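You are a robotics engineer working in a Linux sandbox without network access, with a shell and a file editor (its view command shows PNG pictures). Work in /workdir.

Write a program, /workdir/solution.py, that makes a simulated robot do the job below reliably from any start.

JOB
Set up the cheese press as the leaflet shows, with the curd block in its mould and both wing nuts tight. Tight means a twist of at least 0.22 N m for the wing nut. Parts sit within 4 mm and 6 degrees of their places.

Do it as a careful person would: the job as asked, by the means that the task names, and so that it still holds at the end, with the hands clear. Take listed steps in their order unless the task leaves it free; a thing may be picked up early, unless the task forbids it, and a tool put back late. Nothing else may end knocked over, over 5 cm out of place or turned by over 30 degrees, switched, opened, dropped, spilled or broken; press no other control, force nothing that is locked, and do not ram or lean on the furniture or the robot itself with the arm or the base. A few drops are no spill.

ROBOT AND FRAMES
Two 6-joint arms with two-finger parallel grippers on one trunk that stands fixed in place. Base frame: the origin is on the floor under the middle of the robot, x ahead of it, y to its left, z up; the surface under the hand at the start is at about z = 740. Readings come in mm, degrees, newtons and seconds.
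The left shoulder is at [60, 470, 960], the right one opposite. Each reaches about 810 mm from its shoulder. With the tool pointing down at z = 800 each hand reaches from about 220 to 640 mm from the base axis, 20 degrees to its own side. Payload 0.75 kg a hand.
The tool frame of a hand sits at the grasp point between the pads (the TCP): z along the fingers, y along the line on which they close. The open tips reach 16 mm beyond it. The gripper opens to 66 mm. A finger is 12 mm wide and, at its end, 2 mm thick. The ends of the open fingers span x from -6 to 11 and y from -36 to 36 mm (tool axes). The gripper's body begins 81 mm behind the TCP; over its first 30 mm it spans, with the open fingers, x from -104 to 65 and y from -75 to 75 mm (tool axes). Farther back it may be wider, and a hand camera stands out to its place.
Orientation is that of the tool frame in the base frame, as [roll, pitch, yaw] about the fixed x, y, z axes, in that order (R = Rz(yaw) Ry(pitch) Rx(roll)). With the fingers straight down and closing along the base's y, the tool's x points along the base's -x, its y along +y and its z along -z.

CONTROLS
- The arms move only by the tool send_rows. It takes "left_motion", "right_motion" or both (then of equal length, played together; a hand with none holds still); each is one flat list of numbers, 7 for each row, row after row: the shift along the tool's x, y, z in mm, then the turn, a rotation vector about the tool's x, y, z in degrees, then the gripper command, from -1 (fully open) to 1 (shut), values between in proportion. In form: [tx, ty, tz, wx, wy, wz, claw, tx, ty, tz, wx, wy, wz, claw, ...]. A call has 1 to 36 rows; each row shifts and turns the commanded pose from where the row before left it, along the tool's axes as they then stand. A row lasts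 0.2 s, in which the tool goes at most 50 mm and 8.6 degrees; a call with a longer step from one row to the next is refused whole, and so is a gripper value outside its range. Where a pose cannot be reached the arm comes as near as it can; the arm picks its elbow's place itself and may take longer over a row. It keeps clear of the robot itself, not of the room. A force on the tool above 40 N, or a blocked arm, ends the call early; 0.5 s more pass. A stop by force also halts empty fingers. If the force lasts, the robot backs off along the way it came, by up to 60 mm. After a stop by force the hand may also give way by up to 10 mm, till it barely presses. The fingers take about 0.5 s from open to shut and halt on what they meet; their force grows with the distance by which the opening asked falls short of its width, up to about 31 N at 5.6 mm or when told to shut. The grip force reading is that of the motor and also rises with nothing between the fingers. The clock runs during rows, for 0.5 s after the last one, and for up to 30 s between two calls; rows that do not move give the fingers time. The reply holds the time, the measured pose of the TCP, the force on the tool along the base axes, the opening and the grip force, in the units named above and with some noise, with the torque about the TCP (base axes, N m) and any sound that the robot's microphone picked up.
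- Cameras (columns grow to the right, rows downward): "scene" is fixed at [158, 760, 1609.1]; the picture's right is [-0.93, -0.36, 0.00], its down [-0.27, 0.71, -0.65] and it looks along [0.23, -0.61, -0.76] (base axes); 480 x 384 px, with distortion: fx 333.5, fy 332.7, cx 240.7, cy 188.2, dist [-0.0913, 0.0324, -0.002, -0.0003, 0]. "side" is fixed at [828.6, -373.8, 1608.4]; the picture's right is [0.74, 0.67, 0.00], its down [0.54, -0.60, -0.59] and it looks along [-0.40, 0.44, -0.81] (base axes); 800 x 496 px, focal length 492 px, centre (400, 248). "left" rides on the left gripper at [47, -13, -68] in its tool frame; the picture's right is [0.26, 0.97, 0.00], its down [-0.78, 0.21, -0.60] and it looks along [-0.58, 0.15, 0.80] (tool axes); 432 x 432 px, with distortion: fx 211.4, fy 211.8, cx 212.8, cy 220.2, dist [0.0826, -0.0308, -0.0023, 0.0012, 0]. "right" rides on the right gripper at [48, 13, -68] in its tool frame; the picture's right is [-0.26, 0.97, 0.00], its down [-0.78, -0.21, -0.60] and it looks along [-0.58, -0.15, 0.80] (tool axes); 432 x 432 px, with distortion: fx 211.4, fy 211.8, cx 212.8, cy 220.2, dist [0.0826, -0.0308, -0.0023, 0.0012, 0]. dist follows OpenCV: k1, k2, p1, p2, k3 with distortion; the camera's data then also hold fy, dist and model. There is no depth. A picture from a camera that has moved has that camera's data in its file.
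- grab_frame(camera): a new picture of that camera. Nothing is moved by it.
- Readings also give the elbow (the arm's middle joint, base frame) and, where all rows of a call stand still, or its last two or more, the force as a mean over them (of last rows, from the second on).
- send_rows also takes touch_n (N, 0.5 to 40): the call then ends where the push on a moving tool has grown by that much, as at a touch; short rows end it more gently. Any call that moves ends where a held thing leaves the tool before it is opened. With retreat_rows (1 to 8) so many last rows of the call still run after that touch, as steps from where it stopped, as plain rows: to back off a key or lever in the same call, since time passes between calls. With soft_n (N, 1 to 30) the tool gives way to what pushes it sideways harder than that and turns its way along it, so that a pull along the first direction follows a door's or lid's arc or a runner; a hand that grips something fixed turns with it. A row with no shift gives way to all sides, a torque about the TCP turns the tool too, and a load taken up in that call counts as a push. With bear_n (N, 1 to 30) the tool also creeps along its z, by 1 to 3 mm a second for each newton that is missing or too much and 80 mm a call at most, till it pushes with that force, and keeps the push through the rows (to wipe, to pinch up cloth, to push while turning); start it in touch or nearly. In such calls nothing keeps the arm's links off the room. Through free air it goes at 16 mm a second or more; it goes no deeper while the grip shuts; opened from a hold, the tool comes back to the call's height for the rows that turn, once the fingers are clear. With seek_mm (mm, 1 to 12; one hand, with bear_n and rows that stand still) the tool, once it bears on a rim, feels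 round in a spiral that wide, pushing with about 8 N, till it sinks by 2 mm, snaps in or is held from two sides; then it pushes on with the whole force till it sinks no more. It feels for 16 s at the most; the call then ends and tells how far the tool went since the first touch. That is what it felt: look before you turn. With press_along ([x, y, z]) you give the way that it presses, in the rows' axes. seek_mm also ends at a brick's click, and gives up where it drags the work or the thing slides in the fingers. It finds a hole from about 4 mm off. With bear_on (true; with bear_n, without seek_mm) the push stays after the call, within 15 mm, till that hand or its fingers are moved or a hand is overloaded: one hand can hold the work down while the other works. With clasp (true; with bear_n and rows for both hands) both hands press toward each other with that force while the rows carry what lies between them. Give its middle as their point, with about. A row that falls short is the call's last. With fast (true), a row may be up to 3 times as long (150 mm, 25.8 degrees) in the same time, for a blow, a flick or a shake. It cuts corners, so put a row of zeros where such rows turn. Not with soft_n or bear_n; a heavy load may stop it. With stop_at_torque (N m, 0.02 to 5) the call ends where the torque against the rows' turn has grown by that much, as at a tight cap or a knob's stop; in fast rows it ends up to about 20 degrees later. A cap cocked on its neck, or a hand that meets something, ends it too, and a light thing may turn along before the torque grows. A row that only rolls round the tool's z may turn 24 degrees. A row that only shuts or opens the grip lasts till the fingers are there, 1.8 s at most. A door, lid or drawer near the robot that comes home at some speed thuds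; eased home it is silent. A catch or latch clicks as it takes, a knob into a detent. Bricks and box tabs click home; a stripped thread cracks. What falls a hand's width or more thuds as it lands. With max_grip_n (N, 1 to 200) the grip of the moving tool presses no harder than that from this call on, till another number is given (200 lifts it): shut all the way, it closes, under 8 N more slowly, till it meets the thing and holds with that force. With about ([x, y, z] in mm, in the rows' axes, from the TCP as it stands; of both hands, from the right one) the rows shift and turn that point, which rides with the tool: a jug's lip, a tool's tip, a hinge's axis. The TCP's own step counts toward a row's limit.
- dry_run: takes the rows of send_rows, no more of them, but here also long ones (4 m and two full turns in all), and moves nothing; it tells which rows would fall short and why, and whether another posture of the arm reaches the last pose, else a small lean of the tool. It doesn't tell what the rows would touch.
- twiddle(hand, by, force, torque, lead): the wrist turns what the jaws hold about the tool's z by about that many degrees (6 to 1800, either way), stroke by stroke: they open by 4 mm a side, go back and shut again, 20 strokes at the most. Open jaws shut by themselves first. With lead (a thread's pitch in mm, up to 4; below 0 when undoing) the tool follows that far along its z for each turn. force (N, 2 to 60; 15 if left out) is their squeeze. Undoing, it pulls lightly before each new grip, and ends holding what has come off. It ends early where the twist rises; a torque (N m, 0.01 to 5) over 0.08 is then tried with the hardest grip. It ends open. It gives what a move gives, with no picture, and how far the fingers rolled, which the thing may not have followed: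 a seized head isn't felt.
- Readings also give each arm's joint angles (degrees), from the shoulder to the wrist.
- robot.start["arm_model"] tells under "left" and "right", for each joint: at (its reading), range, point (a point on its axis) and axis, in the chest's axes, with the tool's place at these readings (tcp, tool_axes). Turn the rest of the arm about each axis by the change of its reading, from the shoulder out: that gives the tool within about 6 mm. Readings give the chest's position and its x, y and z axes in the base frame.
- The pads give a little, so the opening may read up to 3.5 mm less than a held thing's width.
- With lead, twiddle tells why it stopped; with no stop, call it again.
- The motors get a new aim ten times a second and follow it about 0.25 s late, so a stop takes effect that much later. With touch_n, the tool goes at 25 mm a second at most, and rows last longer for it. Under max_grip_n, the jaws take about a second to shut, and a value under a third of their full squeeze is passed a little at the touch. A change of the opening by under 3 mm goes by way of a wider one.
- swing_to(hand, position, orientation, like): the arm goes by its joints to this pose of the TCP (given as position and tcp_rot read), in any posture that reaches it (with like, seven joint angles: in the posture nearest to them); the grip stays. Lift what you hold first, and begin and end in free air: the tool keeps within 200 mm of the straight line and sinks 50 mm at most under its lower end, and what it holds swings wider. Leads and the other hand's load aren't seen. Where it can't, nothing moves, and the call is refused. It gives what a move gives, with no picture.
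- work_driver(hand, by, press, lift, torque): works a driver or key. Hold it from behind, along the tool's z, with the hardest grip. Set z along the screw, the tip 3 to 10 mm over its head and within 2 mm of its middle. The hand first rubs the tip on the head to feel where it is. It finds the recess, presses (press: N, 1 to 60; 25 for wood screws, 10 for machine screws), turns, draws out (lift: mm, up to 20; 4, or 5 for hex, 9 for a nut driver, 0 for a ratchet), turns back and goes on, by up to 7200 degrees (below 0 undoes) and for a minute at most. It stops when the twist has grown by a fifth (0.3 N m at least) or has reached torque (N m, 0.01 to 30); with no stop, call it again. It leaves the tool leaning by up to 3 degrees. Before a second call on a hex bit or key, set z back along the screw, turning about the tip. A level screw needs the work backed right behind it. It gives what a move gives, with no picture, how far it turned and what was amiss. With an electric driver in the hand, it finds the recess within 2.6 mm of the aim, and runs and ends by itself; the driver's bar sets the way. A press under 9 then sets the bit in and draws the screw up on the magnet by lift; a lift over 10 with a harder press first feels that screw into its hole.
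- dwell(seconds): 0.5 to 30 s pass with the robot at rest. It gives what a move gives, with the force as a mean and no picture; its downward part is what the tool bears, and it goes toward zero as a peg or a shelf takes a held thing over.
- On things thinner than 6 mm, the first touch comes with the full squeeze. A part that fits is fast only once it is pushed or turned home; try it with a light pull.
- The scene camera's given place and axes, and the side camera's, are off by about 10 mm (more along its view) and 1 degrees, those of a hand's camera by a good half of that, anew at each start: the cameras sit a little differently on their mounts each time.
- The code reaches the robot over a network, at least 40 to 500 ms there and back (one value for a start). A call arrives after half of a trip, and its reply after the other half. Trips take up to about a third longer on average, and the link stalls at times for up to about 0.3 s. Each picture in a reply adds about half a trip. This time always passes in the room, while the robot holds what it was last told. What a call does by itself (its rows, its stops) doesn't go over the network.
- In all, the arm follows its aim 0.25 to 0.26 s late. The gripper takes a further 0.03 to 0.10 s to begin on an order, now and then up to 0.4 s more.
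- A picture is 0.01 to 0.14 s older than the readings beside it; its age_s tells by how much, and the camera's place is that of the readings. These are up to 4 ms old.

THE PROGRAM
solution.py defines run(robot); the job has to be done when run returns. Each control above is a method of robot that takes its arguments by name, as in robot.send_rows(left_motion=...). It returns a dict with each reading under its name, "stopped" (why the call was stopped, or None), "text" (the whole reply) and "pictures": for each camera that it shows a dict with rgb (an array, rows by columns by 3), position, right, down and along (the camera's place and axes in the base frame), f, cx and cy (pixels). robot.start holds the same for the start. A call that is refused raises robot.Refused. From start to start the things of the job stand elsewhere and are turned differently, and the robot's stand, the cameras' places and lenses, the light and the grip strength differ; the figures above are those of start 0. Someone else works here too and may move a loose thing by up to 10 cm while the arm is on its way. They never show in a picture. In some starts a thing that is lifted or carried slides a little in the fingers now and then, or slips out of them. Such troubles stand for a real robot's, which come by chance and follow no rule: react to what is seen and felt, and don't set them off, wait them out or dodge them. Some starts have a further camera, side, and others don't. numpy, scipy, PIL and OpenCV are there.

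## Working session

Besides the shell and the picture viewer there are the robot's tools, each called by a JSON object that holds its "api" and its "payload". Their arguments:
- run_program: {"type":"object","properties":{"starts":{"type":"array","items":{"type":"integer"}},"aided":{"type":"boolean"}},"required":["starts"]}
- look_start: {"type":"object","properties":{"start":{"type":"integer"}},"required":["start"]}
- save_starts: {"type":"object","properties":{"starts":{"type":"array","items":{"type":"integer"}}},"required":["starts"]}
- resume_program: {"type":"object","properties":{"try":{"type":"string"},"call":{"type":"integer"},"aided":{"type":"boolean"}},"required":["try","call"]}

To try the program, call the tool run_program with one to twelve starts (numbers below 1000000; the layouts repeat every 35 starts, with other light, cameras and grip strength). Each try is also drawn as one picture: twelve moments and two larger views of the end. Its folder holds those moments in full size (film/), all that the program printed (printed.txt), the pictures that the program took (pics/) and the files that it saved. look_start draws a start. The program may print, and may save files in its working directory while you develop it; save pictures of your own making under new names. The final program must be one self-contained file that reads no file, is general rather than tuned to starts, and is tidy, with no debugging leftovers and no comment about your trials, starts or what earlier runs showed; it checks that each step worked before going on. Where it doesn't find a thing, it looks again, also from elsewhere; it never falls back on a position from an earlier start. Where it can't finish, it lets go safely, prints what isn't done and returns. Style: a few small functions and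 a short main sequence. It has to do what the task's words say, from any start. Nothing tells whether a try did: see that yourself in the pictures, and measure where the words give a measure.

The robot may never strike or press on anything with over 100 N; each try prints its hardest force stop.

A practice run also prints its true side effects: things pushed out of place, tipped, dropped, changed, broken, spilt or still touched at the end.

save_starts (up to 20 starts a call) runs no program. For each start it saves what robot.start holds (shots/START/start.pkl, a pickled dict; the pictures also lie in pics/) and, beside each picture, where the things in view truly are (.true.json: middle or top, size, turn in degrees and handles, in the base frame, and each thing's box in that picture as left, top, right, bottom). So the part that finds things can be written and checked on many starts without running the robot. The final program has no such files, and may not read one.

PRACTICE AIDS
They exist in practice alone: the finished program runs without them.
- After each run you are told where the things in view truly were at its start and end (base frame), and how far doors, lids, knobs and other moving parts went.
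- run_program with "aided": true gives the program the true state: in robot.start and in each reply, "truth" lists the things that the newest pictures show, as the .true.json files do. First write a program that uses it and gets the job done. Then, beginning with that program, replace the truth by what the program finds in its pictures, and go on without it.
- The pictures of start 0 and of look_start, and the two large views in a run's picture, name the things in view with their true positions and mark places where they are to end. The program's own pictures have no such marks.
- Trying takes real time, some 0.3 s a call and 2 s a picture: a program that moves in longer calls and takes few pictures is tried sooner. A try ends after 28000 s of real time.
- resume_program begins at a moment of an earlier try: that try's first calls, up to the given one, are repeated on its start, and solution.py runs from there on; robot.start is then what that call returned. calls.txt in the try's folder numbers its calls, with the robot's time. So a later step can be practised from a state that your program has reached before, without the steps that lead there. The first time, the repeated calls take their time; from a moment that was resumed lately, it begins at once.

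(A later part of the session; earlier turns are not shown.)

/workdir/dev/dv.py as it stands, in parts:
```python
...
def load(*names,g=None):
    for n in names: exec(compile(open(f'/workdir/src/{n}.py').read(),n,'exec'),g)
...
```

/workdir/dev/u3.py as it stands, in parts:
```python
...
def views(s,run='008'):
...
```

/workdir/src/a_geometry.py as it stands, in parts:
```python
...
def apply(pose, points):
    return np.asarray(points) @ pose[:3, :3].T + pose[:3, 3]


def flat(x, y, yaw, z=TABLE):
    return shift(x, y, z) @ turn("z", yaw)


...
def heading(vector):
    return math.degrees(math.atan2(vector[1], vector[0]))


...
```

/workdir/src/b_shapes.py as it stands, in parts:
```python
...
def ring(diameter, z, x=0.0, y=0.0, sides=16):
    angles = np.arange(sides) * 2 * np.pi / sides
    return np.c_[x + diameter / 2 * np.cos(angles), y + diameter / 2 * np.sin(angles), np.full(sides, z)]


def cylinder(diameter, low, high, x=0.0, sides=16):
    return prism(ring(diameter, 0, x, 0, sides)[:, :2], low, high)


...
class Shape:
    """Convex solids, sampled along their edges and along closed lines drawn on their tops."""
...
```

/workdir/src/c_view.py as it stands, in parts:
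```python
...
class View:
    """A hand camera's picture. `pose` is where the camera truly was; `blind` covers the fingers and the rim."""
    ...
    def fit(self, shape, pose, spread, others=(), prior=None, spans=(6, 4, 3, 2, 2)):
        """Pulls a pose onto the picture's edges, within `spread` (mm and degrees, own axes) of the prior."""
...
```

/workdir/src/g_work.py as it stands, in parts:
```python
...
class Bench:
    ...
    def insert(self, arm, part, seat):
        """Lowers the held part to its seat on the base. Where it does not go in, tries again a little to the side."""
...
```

```bash
cd /workdir; cut -c1-150 runs/031_start42/trace.txt | head -130
```

```text
   0  persist install mould
   1      st 1 g way 1 -1 -1 err [-1.53 2.38 -1.20] aim-j [1.04 -3.87 1.09] sag [-0.77 -1.49 0.44] z 882.7 885.9
   2   see base [-0.7 0.2 -0.5 -0.1 0.2 0.0] q0.48 sh0.70 
   2   pick mould(385,321,740|29 t0) L0 c0.3 ->(332,-53,789|-54 t0)
   3       st 1 g way 1 1 -1 err [0.04 -0.76 0.18] aim-j [-0.13 -0.33 0.11] sag [-0.79 -1.18 0.37] z 834.0 836.7
   4    see mould [0.2 -0.9 -1.1 -0.0 -0.0 -0.0] q0.56 sh1.00 
   5       st 1 g way 1 1 -1 err [0.25 -0.78 0.29] aim-j [-0.36 -0.01 -0.07] sag [-0.89 -0.87 0.25] z 810.0 811.2
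   6       st 0 g way 1 1 -1 err [0.29 -0.53 0.13] aim-j [-0.50 0.06 0.27] sag [-0.89 -0.87 0.55] z 810.0 810.0
   7       st 0 g way 1 1 -1 err [0.34 -0.48 0.18] aim-j [-0.55 0.00 0.53] sag [-0.89 -0.87 0.85] z 810.0 809.6
   8       st 0 g way 1 1 -1 err [0.41 -0.42 0.85] aim-j [-0.62 -0.05 0.15] sag [-0.89 -0.87 1.15] z 810.0 808.9
   9       st 1 g way 1 1 -1 err [0.57 -0.81 1.06] aim-j [-0.78 0.34 -0.05] sag [-1.12 -0.55 0.75] z 791.0 790.2
  10       st 0 g way 1 1 -1 err [0.52 -0.88 1.18] aim-j [-0.95 0.73 -0.58] sag [-1.12 -0.55 0.75] z 784.8 784.5
  11       st 0 g way 1 1 -1 err [0.37 -0.80 1.24] aim-j [-0.81 0.65 -0.64] sag [-1.12 -0.55 0.75] z 783.4 783.7
  11    sunk [1.4 1.8 0.8] F [0.0 -0.9 1.4]
  12       st 0 g way 1 1 -1 err [0.38 -0.62 1.06] aim-j [-0.81 0.48 -0.30] sag [-1.12 -0.55 0.91] z 783.4 783.1
  14       st 1 g way -1 -1 1 err [0.30 -0.59 0.85] aim-j [-2.10 -0.36 0.22] sag [-1.24 -0.31 0.58] z 813.0 813.3
  14   insert
  15       st 1 g way -1 1 -1 err [-0.99 0.73 0.42] aim-j [-0.93 -0.65 0.00] sag [-0.84 -0.61 0.41] z 882.4 888.6
  16    held [0.2 -0.3 -0.2 -0.6 -0.7 -0.3] w 56.8 q0.59 true[3.5 4.9 103.0] y0 t0 err[-0.3 0.7 -0.3]
  16    see base [-0.0 -0.0 0.0 -0.1 0.0 -0.1] q0.59 sh0.28 true[3.5 4.9 103.0] y0 t0 err[-0.3 0.6 -0.3]
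  17       st 1 g way 1 1 -1 err [0.74 -0.46 0.66] aim-j [-0.90 0.25 -0.41] sag [-1.14 -0.42 0.14] z 858.6 853.5
  18    held [-0.0 0.1 -0.0 0.2 0.0 -0.0] w 56.8 q0.57 true[2.6 1.8 68.0] y0 t1 err[-0.5 0.2 -0.4]
  18    see base [-0.0 0.3 -0.0 0.0 0.1 0.1] q0.36 sh0.17 true[2.6 1.8 68.0] y0 t1 err[-0.6 -0.1 -0.4]
  19       st 0 g way 1 1 -1 err [0.64 0.70 -0.60] aim-j [-1.10 -0.72 0.59] sag [-1.14 -0.42 0.14] z 848.3 838.1
  19    sunk [-0.3 1.9 -8.5] F [4.6 -7.8 2.1]
  20       st 0 g way 1 1 -1 err [0.40 0.83 -0.39] aim-j [-0.85 -0.85 0.08] sag [-1.14 -0.42 -0.16] z 848.3 839.9
  21       st 0 g way 1 1 -1 err [0.95 0.93 -1.22] aim-j [-1.41 -0.95 0.61] sag [-1.14 -0.42 -0.46] z 848.3 833.7
  22       st 0 g way 1 1 -1 err [0.70 0.46 -0.81] aim-j [-1.15 -0.48 -0.10] sag [-1.14 -0.42 -0.76] z 848.3 838.7
  23       st 0 g way 1 1 -1 err [0.74 0.35 -0.75] aim-j [-1.20 -0.37 -0.24] sag [-1.14 -0.42 -0.84] z 848.3 838.8
  23    trimmed [0.3 0.4 -7.8]
  24       st 0 g way 1 1 -1 err [0.18 -0.03 -0.30] aim-j [-0.64 0.00 -0.68] sag [-1.14 -0.42 -0.84] z 833.4 831.7
  24    sunk [0.4 -0.6 0.1] F [0.5 -1.2 10.6]
  25    held [0.0 0.1 0.1 0.1 -0.2 0.0] w 56.8 q0.53 true[-0.8 0.6 47.0] y0 t0 err[-0.3 0.2 -0.4]
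  27      st 1 g way 1 -1 1 err [-0.99 2.23 -1.98] aim-j [0.53 -3.06 1.30] sag [-0.74 -0.82 -0.44] z 885.2 883.7
  28   see base [3.8 0.6 4.8 0.1 0.2 -0.1] q0.25 sh0.45 
  28   CHECK mould [1.9 -0.4 -0.1 0.3 0.1 0.1] q0.29 sh0.76 true[-0.8 0.6 47.0] y0 t0 err[-1.1 -0.1 -0.1]
  28   MISS [([341.0, -55.0, 812.0], -54.0, 0)]
  28   relocate mould(332,-56,788|-54 t0)
  29       st 1 g way -1 1 -1 err [-0.23 -0.80 -0.16] aim-j [-1.20 0.38 -0.43] sag [-0.65 -0.50 -0.37] z 1020.0 1025.0
  30       st 1 g way 1 -1 -1 err [0.93 -0.15 0.07] aim-j [-0.79 -0.60 -0.10] sag [-0.91 -0.28 0.10] z 990.0 984.2
  31    see mould [-0.3 1.7 -0.6 -0.4 -0.1 -0.2] q0.57 sh0.56 
  31    at mould(333,-54,787|-54 t0) [([341.0, -55.0, 812.0], -54.0, 0)]
  32      st 1 g way -1 1 1 err [-0.66 0.04 -0.02] aim-j [-0.93 0.08 0.26] sag [-0.65 -0.30 0.10] z 1020.0 1022.1
  33      st 1 g way 1 1 -1 err [0.11 0.78 -0.74] aim-j [-0.08 -0.89 0.21] sag [-0.69 -0.82 -0.08] z 887.4 882.2
  34   see base [-2.4 -0.8 -5.1 0.1 -0.0 0.1] q0.47 sh0.32 
  34   pick mould(333,-54,787|-54 t0) L10 c0.3 ->(329,-51,793|-54 t0)
  35       st 1 g way 1 1 -1 err [0.36 0.59 -0.58] aim-j [-0.38 -1.01 0.35] sag [-0.84 -1.05 0.15] z 880.8 874.0
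  36    see mould [-0.9 -1.6 0.8 0.4 0.5 0.4] q0.53 sh0.67 
  37       st 1 g way 1 -1 -1 err [0.05 -0.18 0.34] aim-j [-0.21 -1.28 -0.34] sag [-0.86 -0.98 0.02] z 858.9 859.2
  38       st 1 g way 1 -1 -1 err [-0.21 -0.17 -0.03] aim-j [0.02 -1.21 -0.11] sag [-0.78 -0.91 0.03] z 840.2 843.3
  39       st 0 g way 1 1 -1 err [-0.18 0.76 -0.67] aim-j [0.08 -1.27 0.54] sag [-0.78 -0.91 0.03] z 837.3 835.3
  40       st 0 g way 1 1 -1 err [-0.11 0.69 -0.46] aim-j [0.01 -1.21 0.34] sag [-0.78 -0.91 0.03] z 834.9 832.4
  40    sunk [-1.3 0.9 0.1] F [-1.4 0.8 1.9]
  41       st 0 g way -1 1 -1 err [0.00 0.29 -0.28] aim-j [-1.46 -0.80 0.15] sag [-0.78 -0.91 0.03] z 832.7 831.2
  43       st 1 g way -1 -1 1 err [0.30 0.81 -0.70] aim-j [-1.76 -2.13 0.88] sag [-0.90 -1.24 0.31] z 861.2 853.8
  43   insert
  44       st 1 g way 1 1 -1 err [-0.12 0.55 -0.50] aim-j [-0.10 -1.39 0.65] sag [-0.85 -1.46 0.51] z 881.2 879.5
  45    held [0.3 0.0 0.2 -0.1 -0.6 0.3] w 57.0 q0.61 true[0.2 -1.4 96.0] y1 t0 err[-0.6 0.5 -0.4]
  45    see base [-0.7 -0.0 0.2 -0.1 -0.1 0.0] q0.49 sh0.22 true[0.2 -1.4 96.0] y1 t0 err[0.2 0.4 -0.6]
  46       st 1 g way 1 1 -1 err [-0.21 0.04 0.04] aim-j [0.04 -1.10 0.32] sag [-0.77 -1.47 0.49] z 857.2 859.2
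  47    held [-0.2 -0.1 0.3 0.1 0.4 0.3] w 57.0 q0.55 true[-1.0 -3.0 75.0] y0 t0 err[-0.0 1.0 0.2]
  47    see base [-0.2 0.2 0.0 -0.0 -0.1 0.0] q0.44 sh0.19 true[-1.0 -3.0 75.0] y0 t0 err[0.3 0.8 0.2]
  48       st 1 g way -1 1 -1 err [-0.15 0.06 0.14] aim-j [-1.30 -1.14 0.20] sag [-0.71 -1.50 0.43] z 855.0 856.1
  49       st 0 g way 1 1 -1 err [-0.18 0.22 -0.31] aim-j [0.15 -1.32 0.59] sag [-0.71 -1.50 0.43] z 850.1 850.8
  50       st 0 g way 1 1 -1 err [-0.06 -0.09 -0.01] aim-j [0.03 -1.01 0.30] sag [-0.71 -1.50 0.43] z 845.7 846.9
  51       st 0 g way 1 1 -1 err [0.06 -0.33 0.10] aim-j [-0.09 -0.77 0.18] sag [-0.71 -1.50 0.43] z 844.1 845.3
  51    sunk [0.4 -0.9 0.3] F [0.5 -1.2 1.3]
  52       st 0 g way 1 1 -1 err [0.14 0.05 0.17] aim-j [-0.17 -1.15 0.40] sag [-0.71 -1.50 0.73] z 844.1 842.3
  53       st 0 g way 1 1 -1 err [0.26 0.05 0.25] aim-j [-0.28 -1.15 0.02] sag [-0.71 -1.50 0.43] z 844.1 841.0
  54       st 0 g way 1 1 -1 err [0.36 -0.14 0.14] aim-j [-0.39 -0.96 -0.16] sag [-0.71 -1.50 0.13] z 844.1 841.1
  55       st 0 g way 1 1 -1 err [0.39 -0.18 0.15] aim-j [-0.42 -0.92 -0.34] sag [-0.71 -1.50 -0.05] z 844.1 841.0
  56       st 0 g way 1 1 -1 err [0.38 -0.18 -0.05] aim-j [-0.41 -0.92 -0.30] sag [-0.71 -1.50 -0.19] z 844.1 841.2
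  56    trimmed [-0.3 -0.4 -3.8]
  57       st 0 g way 1 1 -1 err [0.02 -0.73 0.09] aim-j [-0.05 -0.37 -0.43] sag [-0.71 -1.50 -0.19] z 835.2 839.1
  58       st 0 g way 1 1 -1 err [-0.46 -0.86 0.64] aim-j [0.43 -0.24 -0.98] sag [-0.71 -1.50 -0.19] z 829.2 838.6
  58    sunk [0.3 -3.0 8.6] F [-5.2 7.0 17.3]
  59       st 0 g way 1 -1 1 err [-0.09 -0.45 0.08] aim-j [0.06 -1.45 -0.13] sag [-0.71 -1.50 -0.19] z 834.6 838.0
  59      wrigg j6 -9.6 [335.6 -61.3 838.0] F[-3.2 6.1 8.3] M0.14 lag 0.1 w57.0
  60       st 0 g way 1 1 -1 err [-0.20 -0.73 0.46] aim-j [0.18 -0.37 -0.81] sag [-0.71 -1.50 -0.19] z 832.1 838.1
  61       st 0 g way 1 1 -1 err [-0.83 -0.60 0.66] aim-j [0.80 -0.50 -1.00] sag [-0.71 -1.50 -0.19] z 826.1 837.7
  61    sunk [0.1 -2.6 7.8] F [-4.5 8.4 17.6]
  62       st 0 g way 1 -1 1 err [0.57 -0.54 -0.03] aim-j [-0.59 -1.36 -0.02] sag [-0.71 -1.50 -0.19] z 833.7 830.9
  62      wrigg j6 -9.4 [335.5 -60.5 830.9] F[-1.9 2.3 2.8] M0.08 lag -0.0 w57.0
  62    sunk [-0.0 -1.5 0.9] F [-1.9 2.3 2.8]
  63    held [-0.1 0.3 -0.1 0.3 0.1 -0.1] w 57.0 q0.42 true[-1.6 1.2 47.0] y0 t0 err[0.3 -0.2 0.0]
  64      st 0 g way 1 -1 1 err [0.16 -0.26 0.29] aim-j [-0.18 -1.64 -0.34] sag [-0.71 -1.50 -0.19] z 831.3 831.0
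  66      st 1 g way -1 -1 1 err [0.32 0.03 -0.61] aim-j [-1.70 -1.93 0.56] sag [-0.83 -1.51 0.05] z 886.7 883.5
  67   see base [0.1 -0.4 0.5 0.0 -0.2 -0.1] q0.53 sh0.34 
  67   CHECK mould [0.4 -1.0 0.0 -0.2 0.0 -0.2] q0.45 sh0.64 true[-0.8 0.6 47.0] y0 t0 err[0.4 0.3 0.0]
  67  persist install curd
  68      st 1 g way 1 1 -1 err [-0.36 0.63 -0.62] aim-j [0.21 -1.75 0.52] sag [-0.69 -1.77 0.30] z 922.7 923.0
  69   see base [-0.0 0.3 -0.2 -0.0 0.3 -0.0] q0.50 sh0.60 
  69   pick curd(268,163,740|-55 t1) L0 c2.4 ->(332,-53,789|-54 t0)
  70       st 1 g way 1 1 -1 err [0.13 -1.52 0.61] aim-j [-0.13 0.15 -0.47] sag [-0.74 -1.37 0.05] z 833.5 838.7
  71    see curd [0.8 -0.6 -1.4 -0.6 2.8 -0.1] q0.57 sh1.00 
  72       st 1 g way 1 -1 -1 err [0.13 -0.95 0.08] aim-j [-0.19 -0.81 -0.18] sag [-0.79 -0.99 0.02] z 809.9 812.6
  73       st 0 g way 1 -1 -1 err [0.27 -1.04 0.13] aim-j [-0.38 -0.35 0.04] sag [-0.79 -0.99 0.32] z 809.9 812.0
  74       st 0 g way 1 -1 -1 err [0.25 -1.01 0.22] aim-j [-0.37 -0.38 0.25] sag [-0.79 -0.99 0.62] z 809.9 812.0
  75       st 0 g way 1 -1 -1 err [0.31 -1.07 0.83] aim-j [-0.42 -0.31 -0.06] sag [-0.79 -0.99 0.92] z 809.9 811.9
  76       st 0 g way 1 -1 -1 err [0.31 -1.07 0.93] aim-j [-0.42 -0.31 0.14] sag [-0.79 -0.99 1.22] z 809.9 811.9
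  77       st 0 g way 1 -1 -1 err [0.29 -1.03 0.92] aim-j [-0.40 -0.35 0.45] sag [-0.79 -0.99 1.52] z 809.9 811.9
  78       st 0 g way 1 -1 -1 err [0.33 -1.07 1.61] aim-j [-0.44 -0.32 0.06] sag [-0.79 -0.99 1.82] z 809.9 811.9
  79       st 1 g way 1 1 -1 err [-0.16 -0.28 1.61] aim-j [0.05 -0.30 0.05] sag [-0.72 -0.87 1.42] z 790.9 793.1
  80       st 0 g way 1 1 -1 err [0.12 -0.22 1.46] aim-j [-0.17 -0.25 -0.19] sag [-0.72 -0.87 1.42] z 787.1 787.2
  81       st 0 g way 1 1 -1 err [-0.01 -0.23 1.50] aim-j [-0.03 -0.24 -0.24] sag [-0.72 -0.87 1.42] z 783.8 784.8
  82       st 0 g way 1 1 -1 err [-0.00 -0.25 1.51] aim-j [-0.04 -0.22 -0.25] sag [-0.72 -0.87 1.42] z 782.2 783.2
  82    sunk [-2.6 2.3 0.2] F [-0.6 0.1 2.3]
  83       st 0 g way -1 -1 1 err [-0.04 -0.77 1.61] aim-j [-1.37 -0.50 -0.04] sag [-0.72 -0.87 1.42] z 783.5 786.4
  84       st 0 g way -1 -1 1 err [-0.02 -0.96 1.67] aim-j [-1.39 -0.31 -0.40] sag [-0.72 -0.87 1.12] z 783.5 786.9
  85       st 0 g way -1 -1 1 err [-0.06 -0.98 1.04] aim-j [-1.34 -0.29 -0.07] sag [-0.72 -0.87 0.82] z 783.5 787.2
  87       st 1 g way -1 -1 1 err [0.12 -0.27 0.75] aim-j [-1.53 -1.01 0.22] sag [-0.77 -0.77 0.52] z 817.3 817.7
  87   insert
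  88       st 1 g way -1 1 -1 err [0.21 1.16 -0.15] aim-j [-1.66 -1.53 0.52] sag [-0.86 -1.17 0.58] z 926.7 918.6
  89    held [-0.0 0.2 0.8 -0.1 -1.8 0.6] w 45.9 q0.54 true[5.6 0.9 130.0] y1 t2 err[-1.3 0.5 -1.7]
  89    see base [0.2 -0.1 -0.3 0.0 0.0 -0.1] q0.46 sh0.42 true[5.6 0.9 130.0] y1 t2 err[-1.6 0.7 -1.4]
  90       st 1 g way 1 -1 -1 err [-0.28 0.24 0.16] aim-j [0.10 -1.81 0.27] sag [-0.75 -1.26 0.51] z 902.0 903.6
  91    held [-0.0 -0.1 -0.2 -0.1 -0.6 -0.0] w 45.9 q0.57 true[2.0 1.0 116.0] y1 t1 err[-1.4 0.6 -1.7]
  91    see base [-0.3 0.0 -0.1 0.0 -0.0 0.0] q0.43 sh0.40 true[2.0 1.0 116.0] y1 t1 err[-1.0 0.5 -1.6]
  92       st 0 g way -1 1 -1 err [-0.66 -0.47 0.88] aim-j [-0.77 -0.40 -0.52] sag [-0.75 -1.26 0.51] z 897.5 906.6
  92    sunk [-0.4 0.9 16.3] F [-4.2 8.4 -3.0]
  93       st 0 g way -1 1 -1 err [-0.66 1.49 -0.86] aim-j [-0.77 -2.36 0.93] sag [-0.75 -1.26 0.22] z 897.5 896.5
  94       st 0 g way -1 1 -1 err [-0.26 0.81 -0.88] aim-j [-1.16 -1.67 0.69] sag [-0.75 -1.26 -0.04] z 897.5 896.0
  95       st 0 g way -1 1 -1 err [-0.56 2.39 -1.67] aim-j [-0.87 -3.26 1.74] sag [-0.75 -1.26 0.21] z 897.5 890.8
  96       st 0 g way -1 1 -1 err [-0.76 0.58 -0.39] aim-j [-0.67 -1.44 0.15] sag [-0.75 -1.26 -0.09] z 897.5 902.1
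  96    trimmed [0.1 -0.4 11.9]
  97       st 0 g way -1 1 -1 err [-0.52 0.60 -0.53] aim-j [-0.90 -1.46 0.29] sag [-0.75 -1.26 -0.09] z 896.1 898.3
  98       st 0 g way -1 1 -1 err [0.00 -0.06 -0.30] aim-j [-1.43 -0.80 0.06] sag [-0.75 -1.26 -0.09] z 890.1 890.4
  99       st 0 g way -1 1 -1 err [0.13 0.02 -0.42] aim-j [-1.56 -0.89 0.18] sag [-0.75 -1.26 -0.09] z 884.1 882.6
 100       st 0 g way -1 1 -1 err [0.37 -0.44 -0.19] aim-j [-1.80 -0.43 -0.05] sag [-0.75 -1.26 -0.09] z 878.1 876.6
 101       st 0 g way -1 1 -1 err [0.49 -0.58 -0.14] aim-j [-1.91 -0.28 -0.09] sag [-0.75 -1.26 -0.09] z 872.1 870.2
```

```bash
cd /workdir; cat > dev/k1.py <<'EOF'
# sleeve size from in-hand views with truth
import sys,re; sys.path.insert(0,'dev')
from dv import *
HELD=(3,.4,3,.7,5,.7); S=[]
for d in sorted(glob.glob('runs/025_start*')+glob.glob('runs/029_start*')):
    if not glob.glob(d+'/views.pkl'): continue
    D={v['n']:v for v in pickle.load(open(d+'/views.pkl','rb'))}
    for l in open(d+'/trace.txt'):
        m=re.match(r' *(\d+) +see base.*true\[(.*?)\].*err\[(.*)\]',l)
        if not m: continue
        dd=D[int(m[1])]; kind,pose=dd['items'][0]
        if kind!='sleeve': continue
        base=dd['items'][1][1]; true=apply(base,(0,0,10))*0+apply(flat(*base[:2,3],heading(base[:,0]),base[2,3]),np.array([float(x) for x in m[2].split()])+(0,0,10))
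        v=View(dd); v.pose=dd['pose']; v.blind=dd['blind'].astype(np.float32); S.append((d,v,pose,true))
print(len(S))
for dia,h,hole in [(22,20,9.5),(21.4,20,9.5),(21,20,9.5),(20.6,20,9.3),(21.4,19.4,9.3),(21,19.4,9),(21,20,9),(20,20,9)]:
    sh=Shape([cylinder(dia,0,h,sides=24)],[ring(hole,h)],step=1.5); E=[];Q=[]
    for d,v,pose,true in S:
        f=v.fit(sh,pose,(5,.4,5,.7,5,.7)); f=v.fit(sh,f.pose,(5,.4,5,.7,5,.7)); e=apply(f.pose,(0,0,h/2))-true; ray=true-v.pose[:3,3]; ray/=norm(ray); hz=ray*(1,1,0); hz/=norm(hz)
        E.append((e@hz,e[2],e@ray)); Q.append(f.quality)
    print(dia,h,hole,'horiz,z,ray',np.mean(E,0),np.std(E,0),'q %.3f'%np.mean(Q))
EOF
python3 dev/k1.py
```

```text
33
22 20 9.5 horiz,z,ray [ 1.4  -1.63  2.11] [0.88 0.84 0.88] q 0.591
21.4 20 9.5 horiz,z,ray [ 0.55 -0.42  0.62] [0.8  0.96 0.93] q 0.586
21 20 9.5 horiz,z,ray [-0.01  0.35 -0.35] [0.68 1.03 0.86] q 0.580
20.6 20 9.3 horiz,z,ray [-0.64  1.22 -1.44] [0.7  1.11 0.88] q 0.572
21.4 19.4 9.3 horiz,z,ray [-0.01  0.36 -0.36] [0.77 0.9  0.76] q 0.589
21 19.4 9 horiz,z,ray [-0.57  1.13 -1.33] [0.68 0.99 0.72] q 0.583
21 20 9 horiz,z,ray [-0.03  0.38 -0.39] [0.67 1.06 0.91] q 0.581
20 20 9 horiz,z,ray [-1.48  2.42 -2.93] [0.78 1.37 1.13] q 0.566
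```

```bash
cd /workdir; ls; ls dev src; wc -l src/*
```

```text
dev
pics
runs
shots
solution.py
src
start0
view
dev:
basefit.pkl
basefit2.pkl
build.sh
c1.py
c2.py
c3.py
crop.py
d_arm0.py
dv.py
e1.py
e2.py
e3.py
e4.py
e5.py
e6.py
e7.py
ed.py
errs.py
g1.py
g2.py
g3.py
h1.py
h2.py
k1.py
kin0.py
lib0.py
mm.sh
mock0.py
mock1.py
montage.py
mount.pkl
mount2.pkl
n1.py
n2.py
obs0.pkl
p1.py
pics.py
s1.py
s2.py
sv12.pkl
sv16.pkl
sv18.pkl
sv19.pkl
sv20.pkl
sv29.pkl
sv4.pkl
sv7.pkl
t1.py
t2.py
t3.py
t4.py
t5.py
t6.py
t7.py
t8.py
truth.py
u1.py
u2.py
u3.py
u4.py
vis0.py
vm.py
vw.py
x_common.py
x_nut.py
x_servo.py
x_strip.py
x_t.py
x_tight.py

src:
a_geometry.py
b_shapes.py
c_view.py
d_arm.py
e_scene.py
f_plan.py
g_work.py
   75 src/a_geometry.py
  115 src/b_shapes.py
  204 src/c_view.py
  216 src/d_arm.py
  115 src/e_scene.py
  182 src/f_plan.py
  471 src/g_work.py
 1378 total
```

```bash
cd /workdir; cat src/a_geometry.py src/b_shapes.py src/c_view.py
```

```text
"""Sets up the cheese press: grid, mould, curd, press block, cross bar, sleeves and wing nuts."""
import math
from collections import namedtuple
from contextlib import suppress
from functools import lru_cache
from itertools import islice, permutations, product

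import cv2
import numpy as np
from numpy.linalg import inv, norm
from scipy.spatial import ConvexHull
from scipy.spatial.transform import Rotation

TABLE = 740.0


# ---------------------------------------------------------------- poses (4 x 4, mm and degrees)

def shift(x=0.0, y=0.0, z=0.0):
    pose = np.eye(4)
    pose[:3, 3] = x, y, z
    return pose


def turn(axis, angle):
    i, j = {"x": (1, 2), "y": (2, 0), "z": (0, 1)}[axis]
    pose = np.eye(4)
    pose[i, i] = pose[j, j] = math.cos(math.radians(angle))
    pose[j, i] = math.sin(math.radians(angle))
    pose[i, j] = -pose[j, i]
    return pose


def frame(position, axes):
    pose = shift(*position)
    pose[:3, :3] = axes
    return pose


def twist(step):
    """The pose given by a shift and a rotation vector."""
    return frame(step[:3], cv2.Rodrigues(np.radians(step[3:]))[0])


def untwist(pose):
    return np.r_[pose[:3, 3], Rotation.from_matrix(pose[:3, :3]).as_rotvec(degrees=True)]


def apply(pose, points):
    return np.asarray(points) @ pose[:3, :3].T + pose[:3, 3]


def flat(x, y, yaw, z=TABLE):
    return shift(x, y, z) @ turn("z", yaw)


def upright(pose):
    return flat(*pose[:2, 3], heading(pose[:, 0]), pose[2, 3])


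def heading(vector):
    return math.degrees(math.atan2(vector[1], vector[0]))


def line(start, end, pace=40.0):
    """Poses from `start` straight to `end`, at most `pace` mm apart."""
    change = untwist(inv(start) @ end)
    count = math.ceil(max(norm(change[:3]) / pace, norm(change[3:]) / 7, 0.01))
    return [start @ twist(change * (i + 1) / count) for i in range(count)]


def downward(lean=0.0):
    """Tool axes for fingers that point down, and by `lean` along x."""
    return turn("y", 180 - lean)


# ---------------------------------------------------------------- shapes

def prism(outline, low, high):
    return np.array([(x, y, z) for x, y in outline for z in (low, high)], float)


def box(length, width, low, high, x=0.0, y=0.0):
    return prism([(x + a * length / 2, y + b * width / 2) for a in (1, -1) for b in (1, -1)], low, high)


def slab(profile, thickness):
    return np.array([(x, y, z) for x, z in profile for y in (thickness / 2, -thickness / 2)], float)


def ring(diameter, z, x=0.0, y=0.0, sides=16):
    angles = np.arange(sides) * 2 * np.pi / sides
    return np.c_[x + diameter / 2 * np.cos(angles), y + diameter / 2 * np.sin(angles), np.full(sides, z)]


def cylinder(diameter, low, high, x=0.0, sides=16):
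    return prism(ring(diameter, 0, x, 0, sides)[:, :2], low, high)


def mirrored(solid, *signs):
    return [np.array(solid, float) * (a, b, 1) for a, b in signs]


class Shape:
    """Convex solids, sampled along their edges and along closed lines drawn on their tops."""

    def __init__(self, solids, lines=(), step=2.0):
        hulls = [ConvexHull(solid) for solid in solids]
        planes = [np.unique(hull.equations.round(6), axis=0) for hull in hulls]
        self.planes = np.array([np.resize(p, (max(map(len, planes)), 4)) for p in planes])
        self.solids = solids
        self.corners = np.vstack(solids)
        self.radius = norm(self.corners, axis=1).max()
        edges = [(a, b, (0, 0, 1), (0, 0, -1)) for line in lines for a, b in zip(line, np.roll(line, 1, 0))]
        for hull in hulls:
            normals = hull.equations[:, :3]
            edges += [(*hull.points[np.intersect1d(face, hull.simplices[j])], normals[i], normals[j])
                      for i, face in enumerate(hull.simplices) for j in hull.neighbors[i]
                      if j > i and normals[i] @ normals[j] < 0.9999]
        samples = []
        for a, b, left, right in edges:
            count = max(1, round(norm(b - a) / step))
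            samples += [(a + (b - a) * (i + 0.5) / count, (b - a) / norm(b - a), left, right) for i in range(count)]
        self.points, self.tangents, self.left, self.right = np.array(samples, float).transpose(1, 0, 2)
        _, sparse = np.unique((self.points / 7).round(), axis=0, return_index=True)
        self.probes = np.r_[self.points[sparse], self.corners]

    def keep(self, chosen):
        self.points, self.tangents, self.left, self.right = (
            values[chosen] for values in (self.points, self.tangents, self.left, self.right))

    def heights(self, points):
        """How far each point lies outside each plane of each solid."""
        return self.planes[..., :3] @ np.transpose(points) + self.planes[..., 3:]

    def distances(self, points):
        return self.heights(points).max(1).min(0)

    def hides(self, points, eye, margin=-0.15):
        far, near = self.heights(points) - margin, self.heights([eye]) - margin
        crossing = far / np.where(far == near, 1e-9, far - near)
        entered, left = np.where(far > 0, crossing, 0).max(1), np.where(near > 0, crossing, 1).min(1)
        return (~((far > 0) & (near > 0)).any(1) & (entered < left)).any(0)

    def outline(self, eye):
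        """Indices of the edge points that show from `eye`."""
        left, right = [((eye - self.points) * side).sum(1) > 0 for side in (self.left, self.right)]
        sharp = (self.left * self.right).sum(1) < 0.8
        index = np.flatnonzero((left ^ right) | (left & right & sharp))
        return index[~self.hides(self.points[index], eye)]


ENDS, SIDES = ((1, 1), (-1, 1)), ((1, 1), (1, -1))
CORNERS = ((1, 1), (1, -1), (-1, 1), (-1, -1))
ROD, ROD_TOP = 88.0, 175.0
GUIDE = ((0, 33.5), (3.7, 33.5), (3.7, 51.8), (0.7, 56.8), (0, 56.8))
WING = ((8, 2.7), (20.6, 9.3), (23, 17.3), (19.9, 23.4), (12.4, 21.4), (8, 12.5))
SHAPES = {
    "base": Shape([box(247.6, 147.8, 3.6, 32), box(143.7, 103.3, 32, 34.3)]
                  + mirrored(cylinder(7.8, 32, ROD_TOP, ROD), *ENDS)
                  + mirrored(cylinder(14.7, 32, 38.8, ROD, 6), *ENDS)
                  + mirrored([(x, 34.4 - d, z) for d, z in GUIDE for x in (34, 57)], *CORNERS)
                  + mirrored([(57 - d, y, z) for d, z in GUIDE for y in (15.8, 34.4)], *CORNERS), step=3),
    "grid": Shape([box(104, 58, 0, 12)], [ring(4.8, 12, 13.4 * i, 17.1 * j, 6) for i in range(-3, 4) for j in (-1, 0, 1)]),
    "mould": Shape(mirrored(box(104, 3.3, 0, 50, 0, 27.35), *SIDES) + mirrored(box(3.3, 51.4, 0, 50, 50.35), *ENDS)),
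    "curd": Shape([np.r_[box(90, 44, 0, 40), box(92, 44, 1, 39), box(90, 46, 1, 39)]]),
    "block": Shape([box(94, 48, 0, 12.6), box(62.6, 22.1, 12.6, 40)]),
    "bar": Shape([box(220, 36, 0, 18)], [ring(10, 18, ROD), ring(10, 18, -ROD)]),
    "sleeve": Shape([cylinder(22, 0, 20, sides=24)], [ring(9.5, 20)], step=1.5),
    "nut": Shape([cylinder(18, 0, 11.4)] + mirrored(slab(WING, 4), *ENDS), [ring(8.4, 11.4)], step=1.5),
    "board": Shape([box(140, 90, 0, 12)], step=3),
    "leaflet": Shape([[(x, y + d, z) for x in (210, -210) for y, z in ((-96, 2), (39, 265)) for d in (0, 2)]], step=8),
}
FINGER = ((-0.8, 0, 14.5), (8.8, 0, 14.5), (-0.8, 2.5, 14.5), (8.8, 2.5, 14.5),
          (-34.6, 9.2, -81), (-34.6, 42, -81), (28.5, 42.4, -81), (20, 9.2, -81))


def fingers(width):
    return mirrored(np.add(FINGER, (0, width / 2 - 0.5, 0)), *SIDES)



@lru_cache(None)
def hand(width):
    """The fingers at an opening, with the gripper's rail, the wrist, the block on one side and the camera on the other."""
    knuckle = [(x, y + width / 2, -42) for x in (-27, 27) for y in (4, 22)]
    return Shape([np.r_[finger, wide] for finger, wide in zip(fingers(width), mirrored(knuckle, *SIDES))]
                 + [box(58, 150, -105, -76, -4), box(76, 70, -240, -105)]
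                 + [slab(((-100, -90), (-108, -118), (-64, -137), (-35, -128), (-35, -110), (-72, -90)), 48),
                    slab(((25, -80), (54, -69), (65, -82), (51, -94), (25, -90)), 50)], step=5)

# ---------------------------------------------------------------- pictures

def camera_pose(picture):
    axes = np.c_[picture["right"], picture["down"], picture["along"]]
    return frame(picture["position"], Rotation.from_matrix(axes).as_matrix())


def sample(image, pixels):
    return cv2.remap(image, pixels.astype(np.float32), None, cv2.INTER_LINEAR, borderMode=cv2.BORDER_REPLICATE)


class View:
    """A hand camera's picture. `pose` is where the camera truly was; `blind` covers the fingers and the rim."""

    def __init__(self, picture):
        self.rgb = picture["rgb"]
        self.pose = np.eye(4)
        self.focal = np.array([picture["f"], picture.get("fy", picture["f"])])
        self.centre = np.array([picture["cx"], picture["cy"]])
        self.dist = np.array(picture.get("dist", np.zeros(5)), float)
        self.smooth = cv2.GaussianBlur(self.rgb.astype(np.float32), (0, 0), 0.7)
        red, green, blue = (self.smooth / 130).transpose(2, 0, 1)
        self.features = np.dstack([(red + green + blue) * 0.23, (red - green) * 2.5, (red + green - 2 * blue) * 0.75])
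        self.blind = np.zeros(red.shape, np.float32)
        self.tints = None

    def rays(self, pixels):
        matrix = np.r_[np.c_[np.diag(self.focal), self.centre], [[0, 0, 1]]]
        ideal = cv2.undistortPoints(np.array(pixels, float).reshape(-1, 1, 2), matrix, self.dist)[:, 0]
        return np.c_[ideal, np.ones(len(ideal))] @ self.pose[:3, :3].T

    def ground(self, pixels, z):
        rays = self.rays(pixels)
        return self.pose[:3, 3] + rays * (z - self.pose[2, 3]) / np.minimum(rays[:, 2:], -0.05)

    def project(self, points):
        local = apply(inv(self.pose), points)
        x, y = [local[..., i] / np.maximum(local[..., 2], 1) for i in (0, 1)]
        k1, k2, p1, p2, k3 = self.dist
        r = np.minimum(x * x + y * y, 3)
        gain = 1 + r * (k1 + r * (k2 + r * k3))
        return np.stack([x * gain + 2 * p1 * x * y + p2 * (r + 2 * x * x),
                         y * gain + 2 * p2 * x * y + p1 * (r + 2 * y * y)], -1) * self.focal + self.centre

    def cover(self, shape, pose):
        """Marks what the shape hides, and the picture's rim, as blind."""
        rows, columns = self.blind.shape
        grid = np.mgrid[:rows:2, :columns:2][::-1].reshape(2, -1).T + 0.5
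        eye = self.pose[:3, 3]
        hidden = shape.hides(apply(inv(pose), eye + 300 * self.rays(grid)), apply(inv(pose), eye), 1.0)
        self.blind = cv2.resize(hidden.reshape(-1, (columns + 1) // 2).astype(np.float32), (columns, rows))
        self.blind[:2] = self.blind[-2:] = self.blind[:, :2] = self.blind[:, -2:] = 1

    def outline(self, shape, pose, others=()):
        """Visible edge points of a shape, their pixels and normals, and the share of the outline that they make up."""
        eye = self.pose[:3, 3]
        index = shape.outline(apply(inv(pose), eye))
        points = apply(pose, shape.points[index])
        pixels = self.project(points)
        along = self.project(points + 0.1 * shape.tangents[index] @ pose[:3, :3].T) - pixels
        normals = along[:, ::-1] * (1, -1) / (norm(along, axis=1, keepdims=True) + 1e-9)
        seen = sample(self.blind, pixels[None])[0] < 0.1
        for other, place in others:
            seen &= ~other.hides(apply(inv(place), points), apply(inv(place), eye), 0.3)
        return shape.points[index[seen]], pixels[seen], normals[seen], seen.mean()

    def edges(self, pixels, normals, span):
        """Offset and weight of the likeliest edge along each normal."""
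        offsets = np.arange(-span - 1, span + 1.01, 0.5)
        line = pixels[:, None] + offsets[:, None] * normals[:, None]
        colours = cv2.remap(self.features, line.astype(np.float32), None, cv2.INTER_CUBIC, borderMode=cv2.BORDER_REPLICATE)
        slope = norm(colours[:, 2:] - colours[:, :-2], axis=2)
        before, here, after, offsets = slope[:, :-2], slope[:, 1:-1], slope[:, 2:], offsets[2:-2]
        peaks = (here >= after) & (here > before) & (sample(self.blind, line)[:, 2:-2] < 0.1)
        score = peaks * np.sqrt(here) * np.exp(-(offsets / span) ** 2)
        best = np.arange(len(score)), score.argmax(1)
        a, b, c = before[best], here[best], after[best]
        fine = 0.25 * np.clip((a - c) / np.minimum(a - 2 * b + c, -1e-6), -1, 1)
        return offsets[best[1]] + fine, np.clip(b / 0.12, 0, 1) ** 2 * peaks[best]

    def fit(self, shape, pose, spread, others=(), prior=None, spans=(6, 4, 3, 2, 2)):
        """Pulls a pose onto the picture's edges, within `spread` (mm and degrees, own axes) of the prior."""
        prior = pose if prior is None else prior
        stiffness = np.diag(np.array(spread, float) ** -2)
        for span in spans:
            points, pixels, normals, share = self.outline(shape, pose, others)
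            if len(points) < 12:
                return Sighting(pose, 0.0, 0.0, stiffness * 0)
            offsets, weights = self.edges(pixels, normals, span)
            goals = pixels + offsets[:, None] * normals
            nudged = np.array([points] + [apply(twist(step), points) for step in np.eye(6) * 0.01])
            for _ in range(3):
                errors = ((goals - self.project(apply(pose, nudged))) * normals).sum(2)
                slopes = (errors[0] - errors[1:]) * 100
                weighted = slopes * weights / (1 + (4 * errors[0] / span) ** 2) / (span / 2) ** 2
                information = weighted @ slopes.T
                pull = weighted @ errors[0] - stiffness @ untwist(inv(prior) @ pose)
                pose = pose @ twist(np.linalg.solve(information + stiffness, pull))
        return Sighting(pose, np.mean(weights * (abs(errors[0]) < 1)), share, information)

    def mask(self, kind):
        """Where the picture has the colours of this kind of part, judged against the table's colour."""
        if self.tints is None:
            red, green, blue = np.log(self.smooth + 8).transpose(2, 0, 1)
            tints = np.array([red - green, green - blue, green])
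            table = (abs(tints[0] - 0.07) < 0.1) & (abs(tints[1] - 0.45) < 0.2) & (self.blind == 0)
            self.tints = tints - np.median(tints[:, table | ~table.any()], axis=1)[:, None, None]
        hits = np.any([colour(*self.tints) for colour in COLOURS[kind]], axis=0)
        return (hits & (self.blind == 0)).astype(np.uint8)

    def silhouette(self, shape, pose):
        image = np.zeros(self.blind.shape, np.uint8)
        for solid in shape.solids:
            pixels = np.clip(self.project(apply(pose, solid)), -2000, 2000)
            cv2.fillConvexPoly(image, cv2.convexHull((pixels * 4).round().astype(np.int32)), 1, shift=2)
        return image

    def agreement(self, kind, pose, others=()):
        """The share of the part's silhouette that has its colour, less the share just around it."""
        clear, mask = self.blind == 0, self.mask(kind)
        inside = self.silhouette(SHAPES[kind], pose)
        around = cv2.dilate(inside, np.ones((9, 9))) > cv2.dilate(inside, np.ones((3, 3)))
        for other, place in others:
            clear &= (self.silhouette(other, place) == 0) | (inside & mask > 0)
        inside = cv2.erode(inside, np.ones((2, 2))) > 0
        return mask[inside & clear].sum() / ((inside & clear).sum() + 1) - mask[around & clear].sum() / ((around & clear).sum() + 1)

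    def guesses(self, kind, z, taken, count):
        """Level poses at which the part best fills a patch of its colour, away from the `taken` pixels."""
        shape, mask = SHAPES[kind], self.mask(kind)
        grain = max(shape.radius / 20, 1.5)
        scale = self.focal[0] / (self.pose[2, 3] - z)
        pitch = max(round(grain * scale * 0.8), 2)
        patches = np.zeros_like(mask)
        for contour in cv2.findContours(mask & ~taken, cv2.RETR_EXTERNAL, cv2.CHAIN_APPROX_SIMPLE)[0]:
            if 0.03 < cv2.contourArea(contour) / (shape.radius * scale) ** 2 < (12 if shape.radius < 40 else np.inf):
                cv2.fillConvexPoly(patches, cv2.convexHull(contour), 1)
        seeds = np.argwhere(patches[::pitch, ::pitch])[:, ::-1] * pitch
        usable = np.flatnonzero(shape.points[:, 2] < (32.1 if kind == "base" else np.inf))
        usable = usable[abs(shape.points[usable, :2]).max(1) > (73 if kind == "base" else 0)]
        index = usable[np.linspace(0, len(usable) - 1, 60).astype(int)]
        spots = self.ground(np.r_[seeds, [self.centre]], z + shape.points[index, 2].mean())[:-1] * (1, 1, 0) + (0, 0, z)
        spots = spots[(spots[:, 0] > 200) & (spots[:, 0] < 860) & (abs(spots[:, 1]) < 650)][:20000]
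        if not len(spots):
            return []
        outward = shape.left[index] + shape.right[index]
        outward *= grain / (norm(outward, axis=1, keepdims=True) + 1e-9)
        probes = np.r_[shape.points[index] - 0.5 * outward, shape.points[index] + 1.5 * outward]
        signs = cv2.GaussianBlur((2.0 * mask - 1).astype(np.float32) * (1 - self.blind), (0, 0), pitch * 0.5)
        yaws = {"sleeve": [0], "leaflet": range(-120, -59, 4)}.get(kind, range(0, 180, 9))
        scores = np.array([sample(signs, self.project(spots[:, None] + apply(turn("z", yaw), probes)))
                           @ np.repeat([1 / 60, -0.6 / 60], 60) for yaw in yaws])
        poses = []
        while len(poses) < count and scores.max() > 0.2:
            i, j = np.unravel_index(scores.argmax(), scores.shape)
            poses.append(shift(*spots[j]) @ turn("z", yaws[i]))
            scores[:, norm(spots - spots[j], axis=1) < max(shape.radius / 3, 18)] = 0
        return poses


def red(a, b, light):
    return a > 0.35


def blue(a, b, light):
    return (a < -0.17) & (b < -0.48)


def brass(a, b, light):
    return (b + 1.5 * a > 0.3) & (b > 0.08)


def wood(a, b, light):
    return (a - 0.15 * b > 0.07) & (a < 0.35) & (abs(b) < 0.22)


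def white(a, b, light):
    return (b < -0.17) & (abs(a + 0.05) < 0.12) & (light > -0.55)


def grey(a, b, light):
    return (b + 0.3 * light < -0.3) & (abs(a + 0.05) < 0.15) & (light < -0.35)


COLOURS = {"leaflet": [white], "base": [wood, white], "bar": [red], "board": [wood], "mould": [white],
           "curd": [white], "grid": [blue], "block": [wood], "nut": [brass], "sleeve": [grey]}
Sighting = namedtuple("Sighting", "pose quality share information")


def find_mount(picture, nominal, width):
    """The camera's true pose in the tool frame, from where the open fingers show."""
    view, tips = View(picture), Shape(fingers(width), step=1.5)
    view.pose, eye = nominal, nominal[:3, 3]
    points, pixels, normals, _ = view.outline(tips, np.eye(4))
    outward = [~tips.hides(eye + 300 * view.rays(pixels + side * normals), eye, 0) for side in (2, -2)]
    rim = (outward[0] ^ outward[1]) & (points[:, 2] > -24)
    points, normals = points[rim], (normals * np.where(outward[0], 2, -2)[:, None])[rim]
    moves = np.mgrid[-14:15, -14:15, -18:19:2].reshape(3, -1).T @ nominal[:3, :3].T
    light = cv2.GaussianBlur(np.log(view.smooth.max(2) + 20), (0, 0), 2)
    pixels = view.project(points + moves[:, None])
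    move = moves[(sample(light, pixels + normals) - sample(light, pixels - normals)).mean(1).argmax()]
    tips.keep(np.isin(tips.points, points).all(1))
    return inv(view.fit(tips, shift(*move), (5, 5, 5, 0.1, 0.1, 0.1)).pose) @ nominal
```

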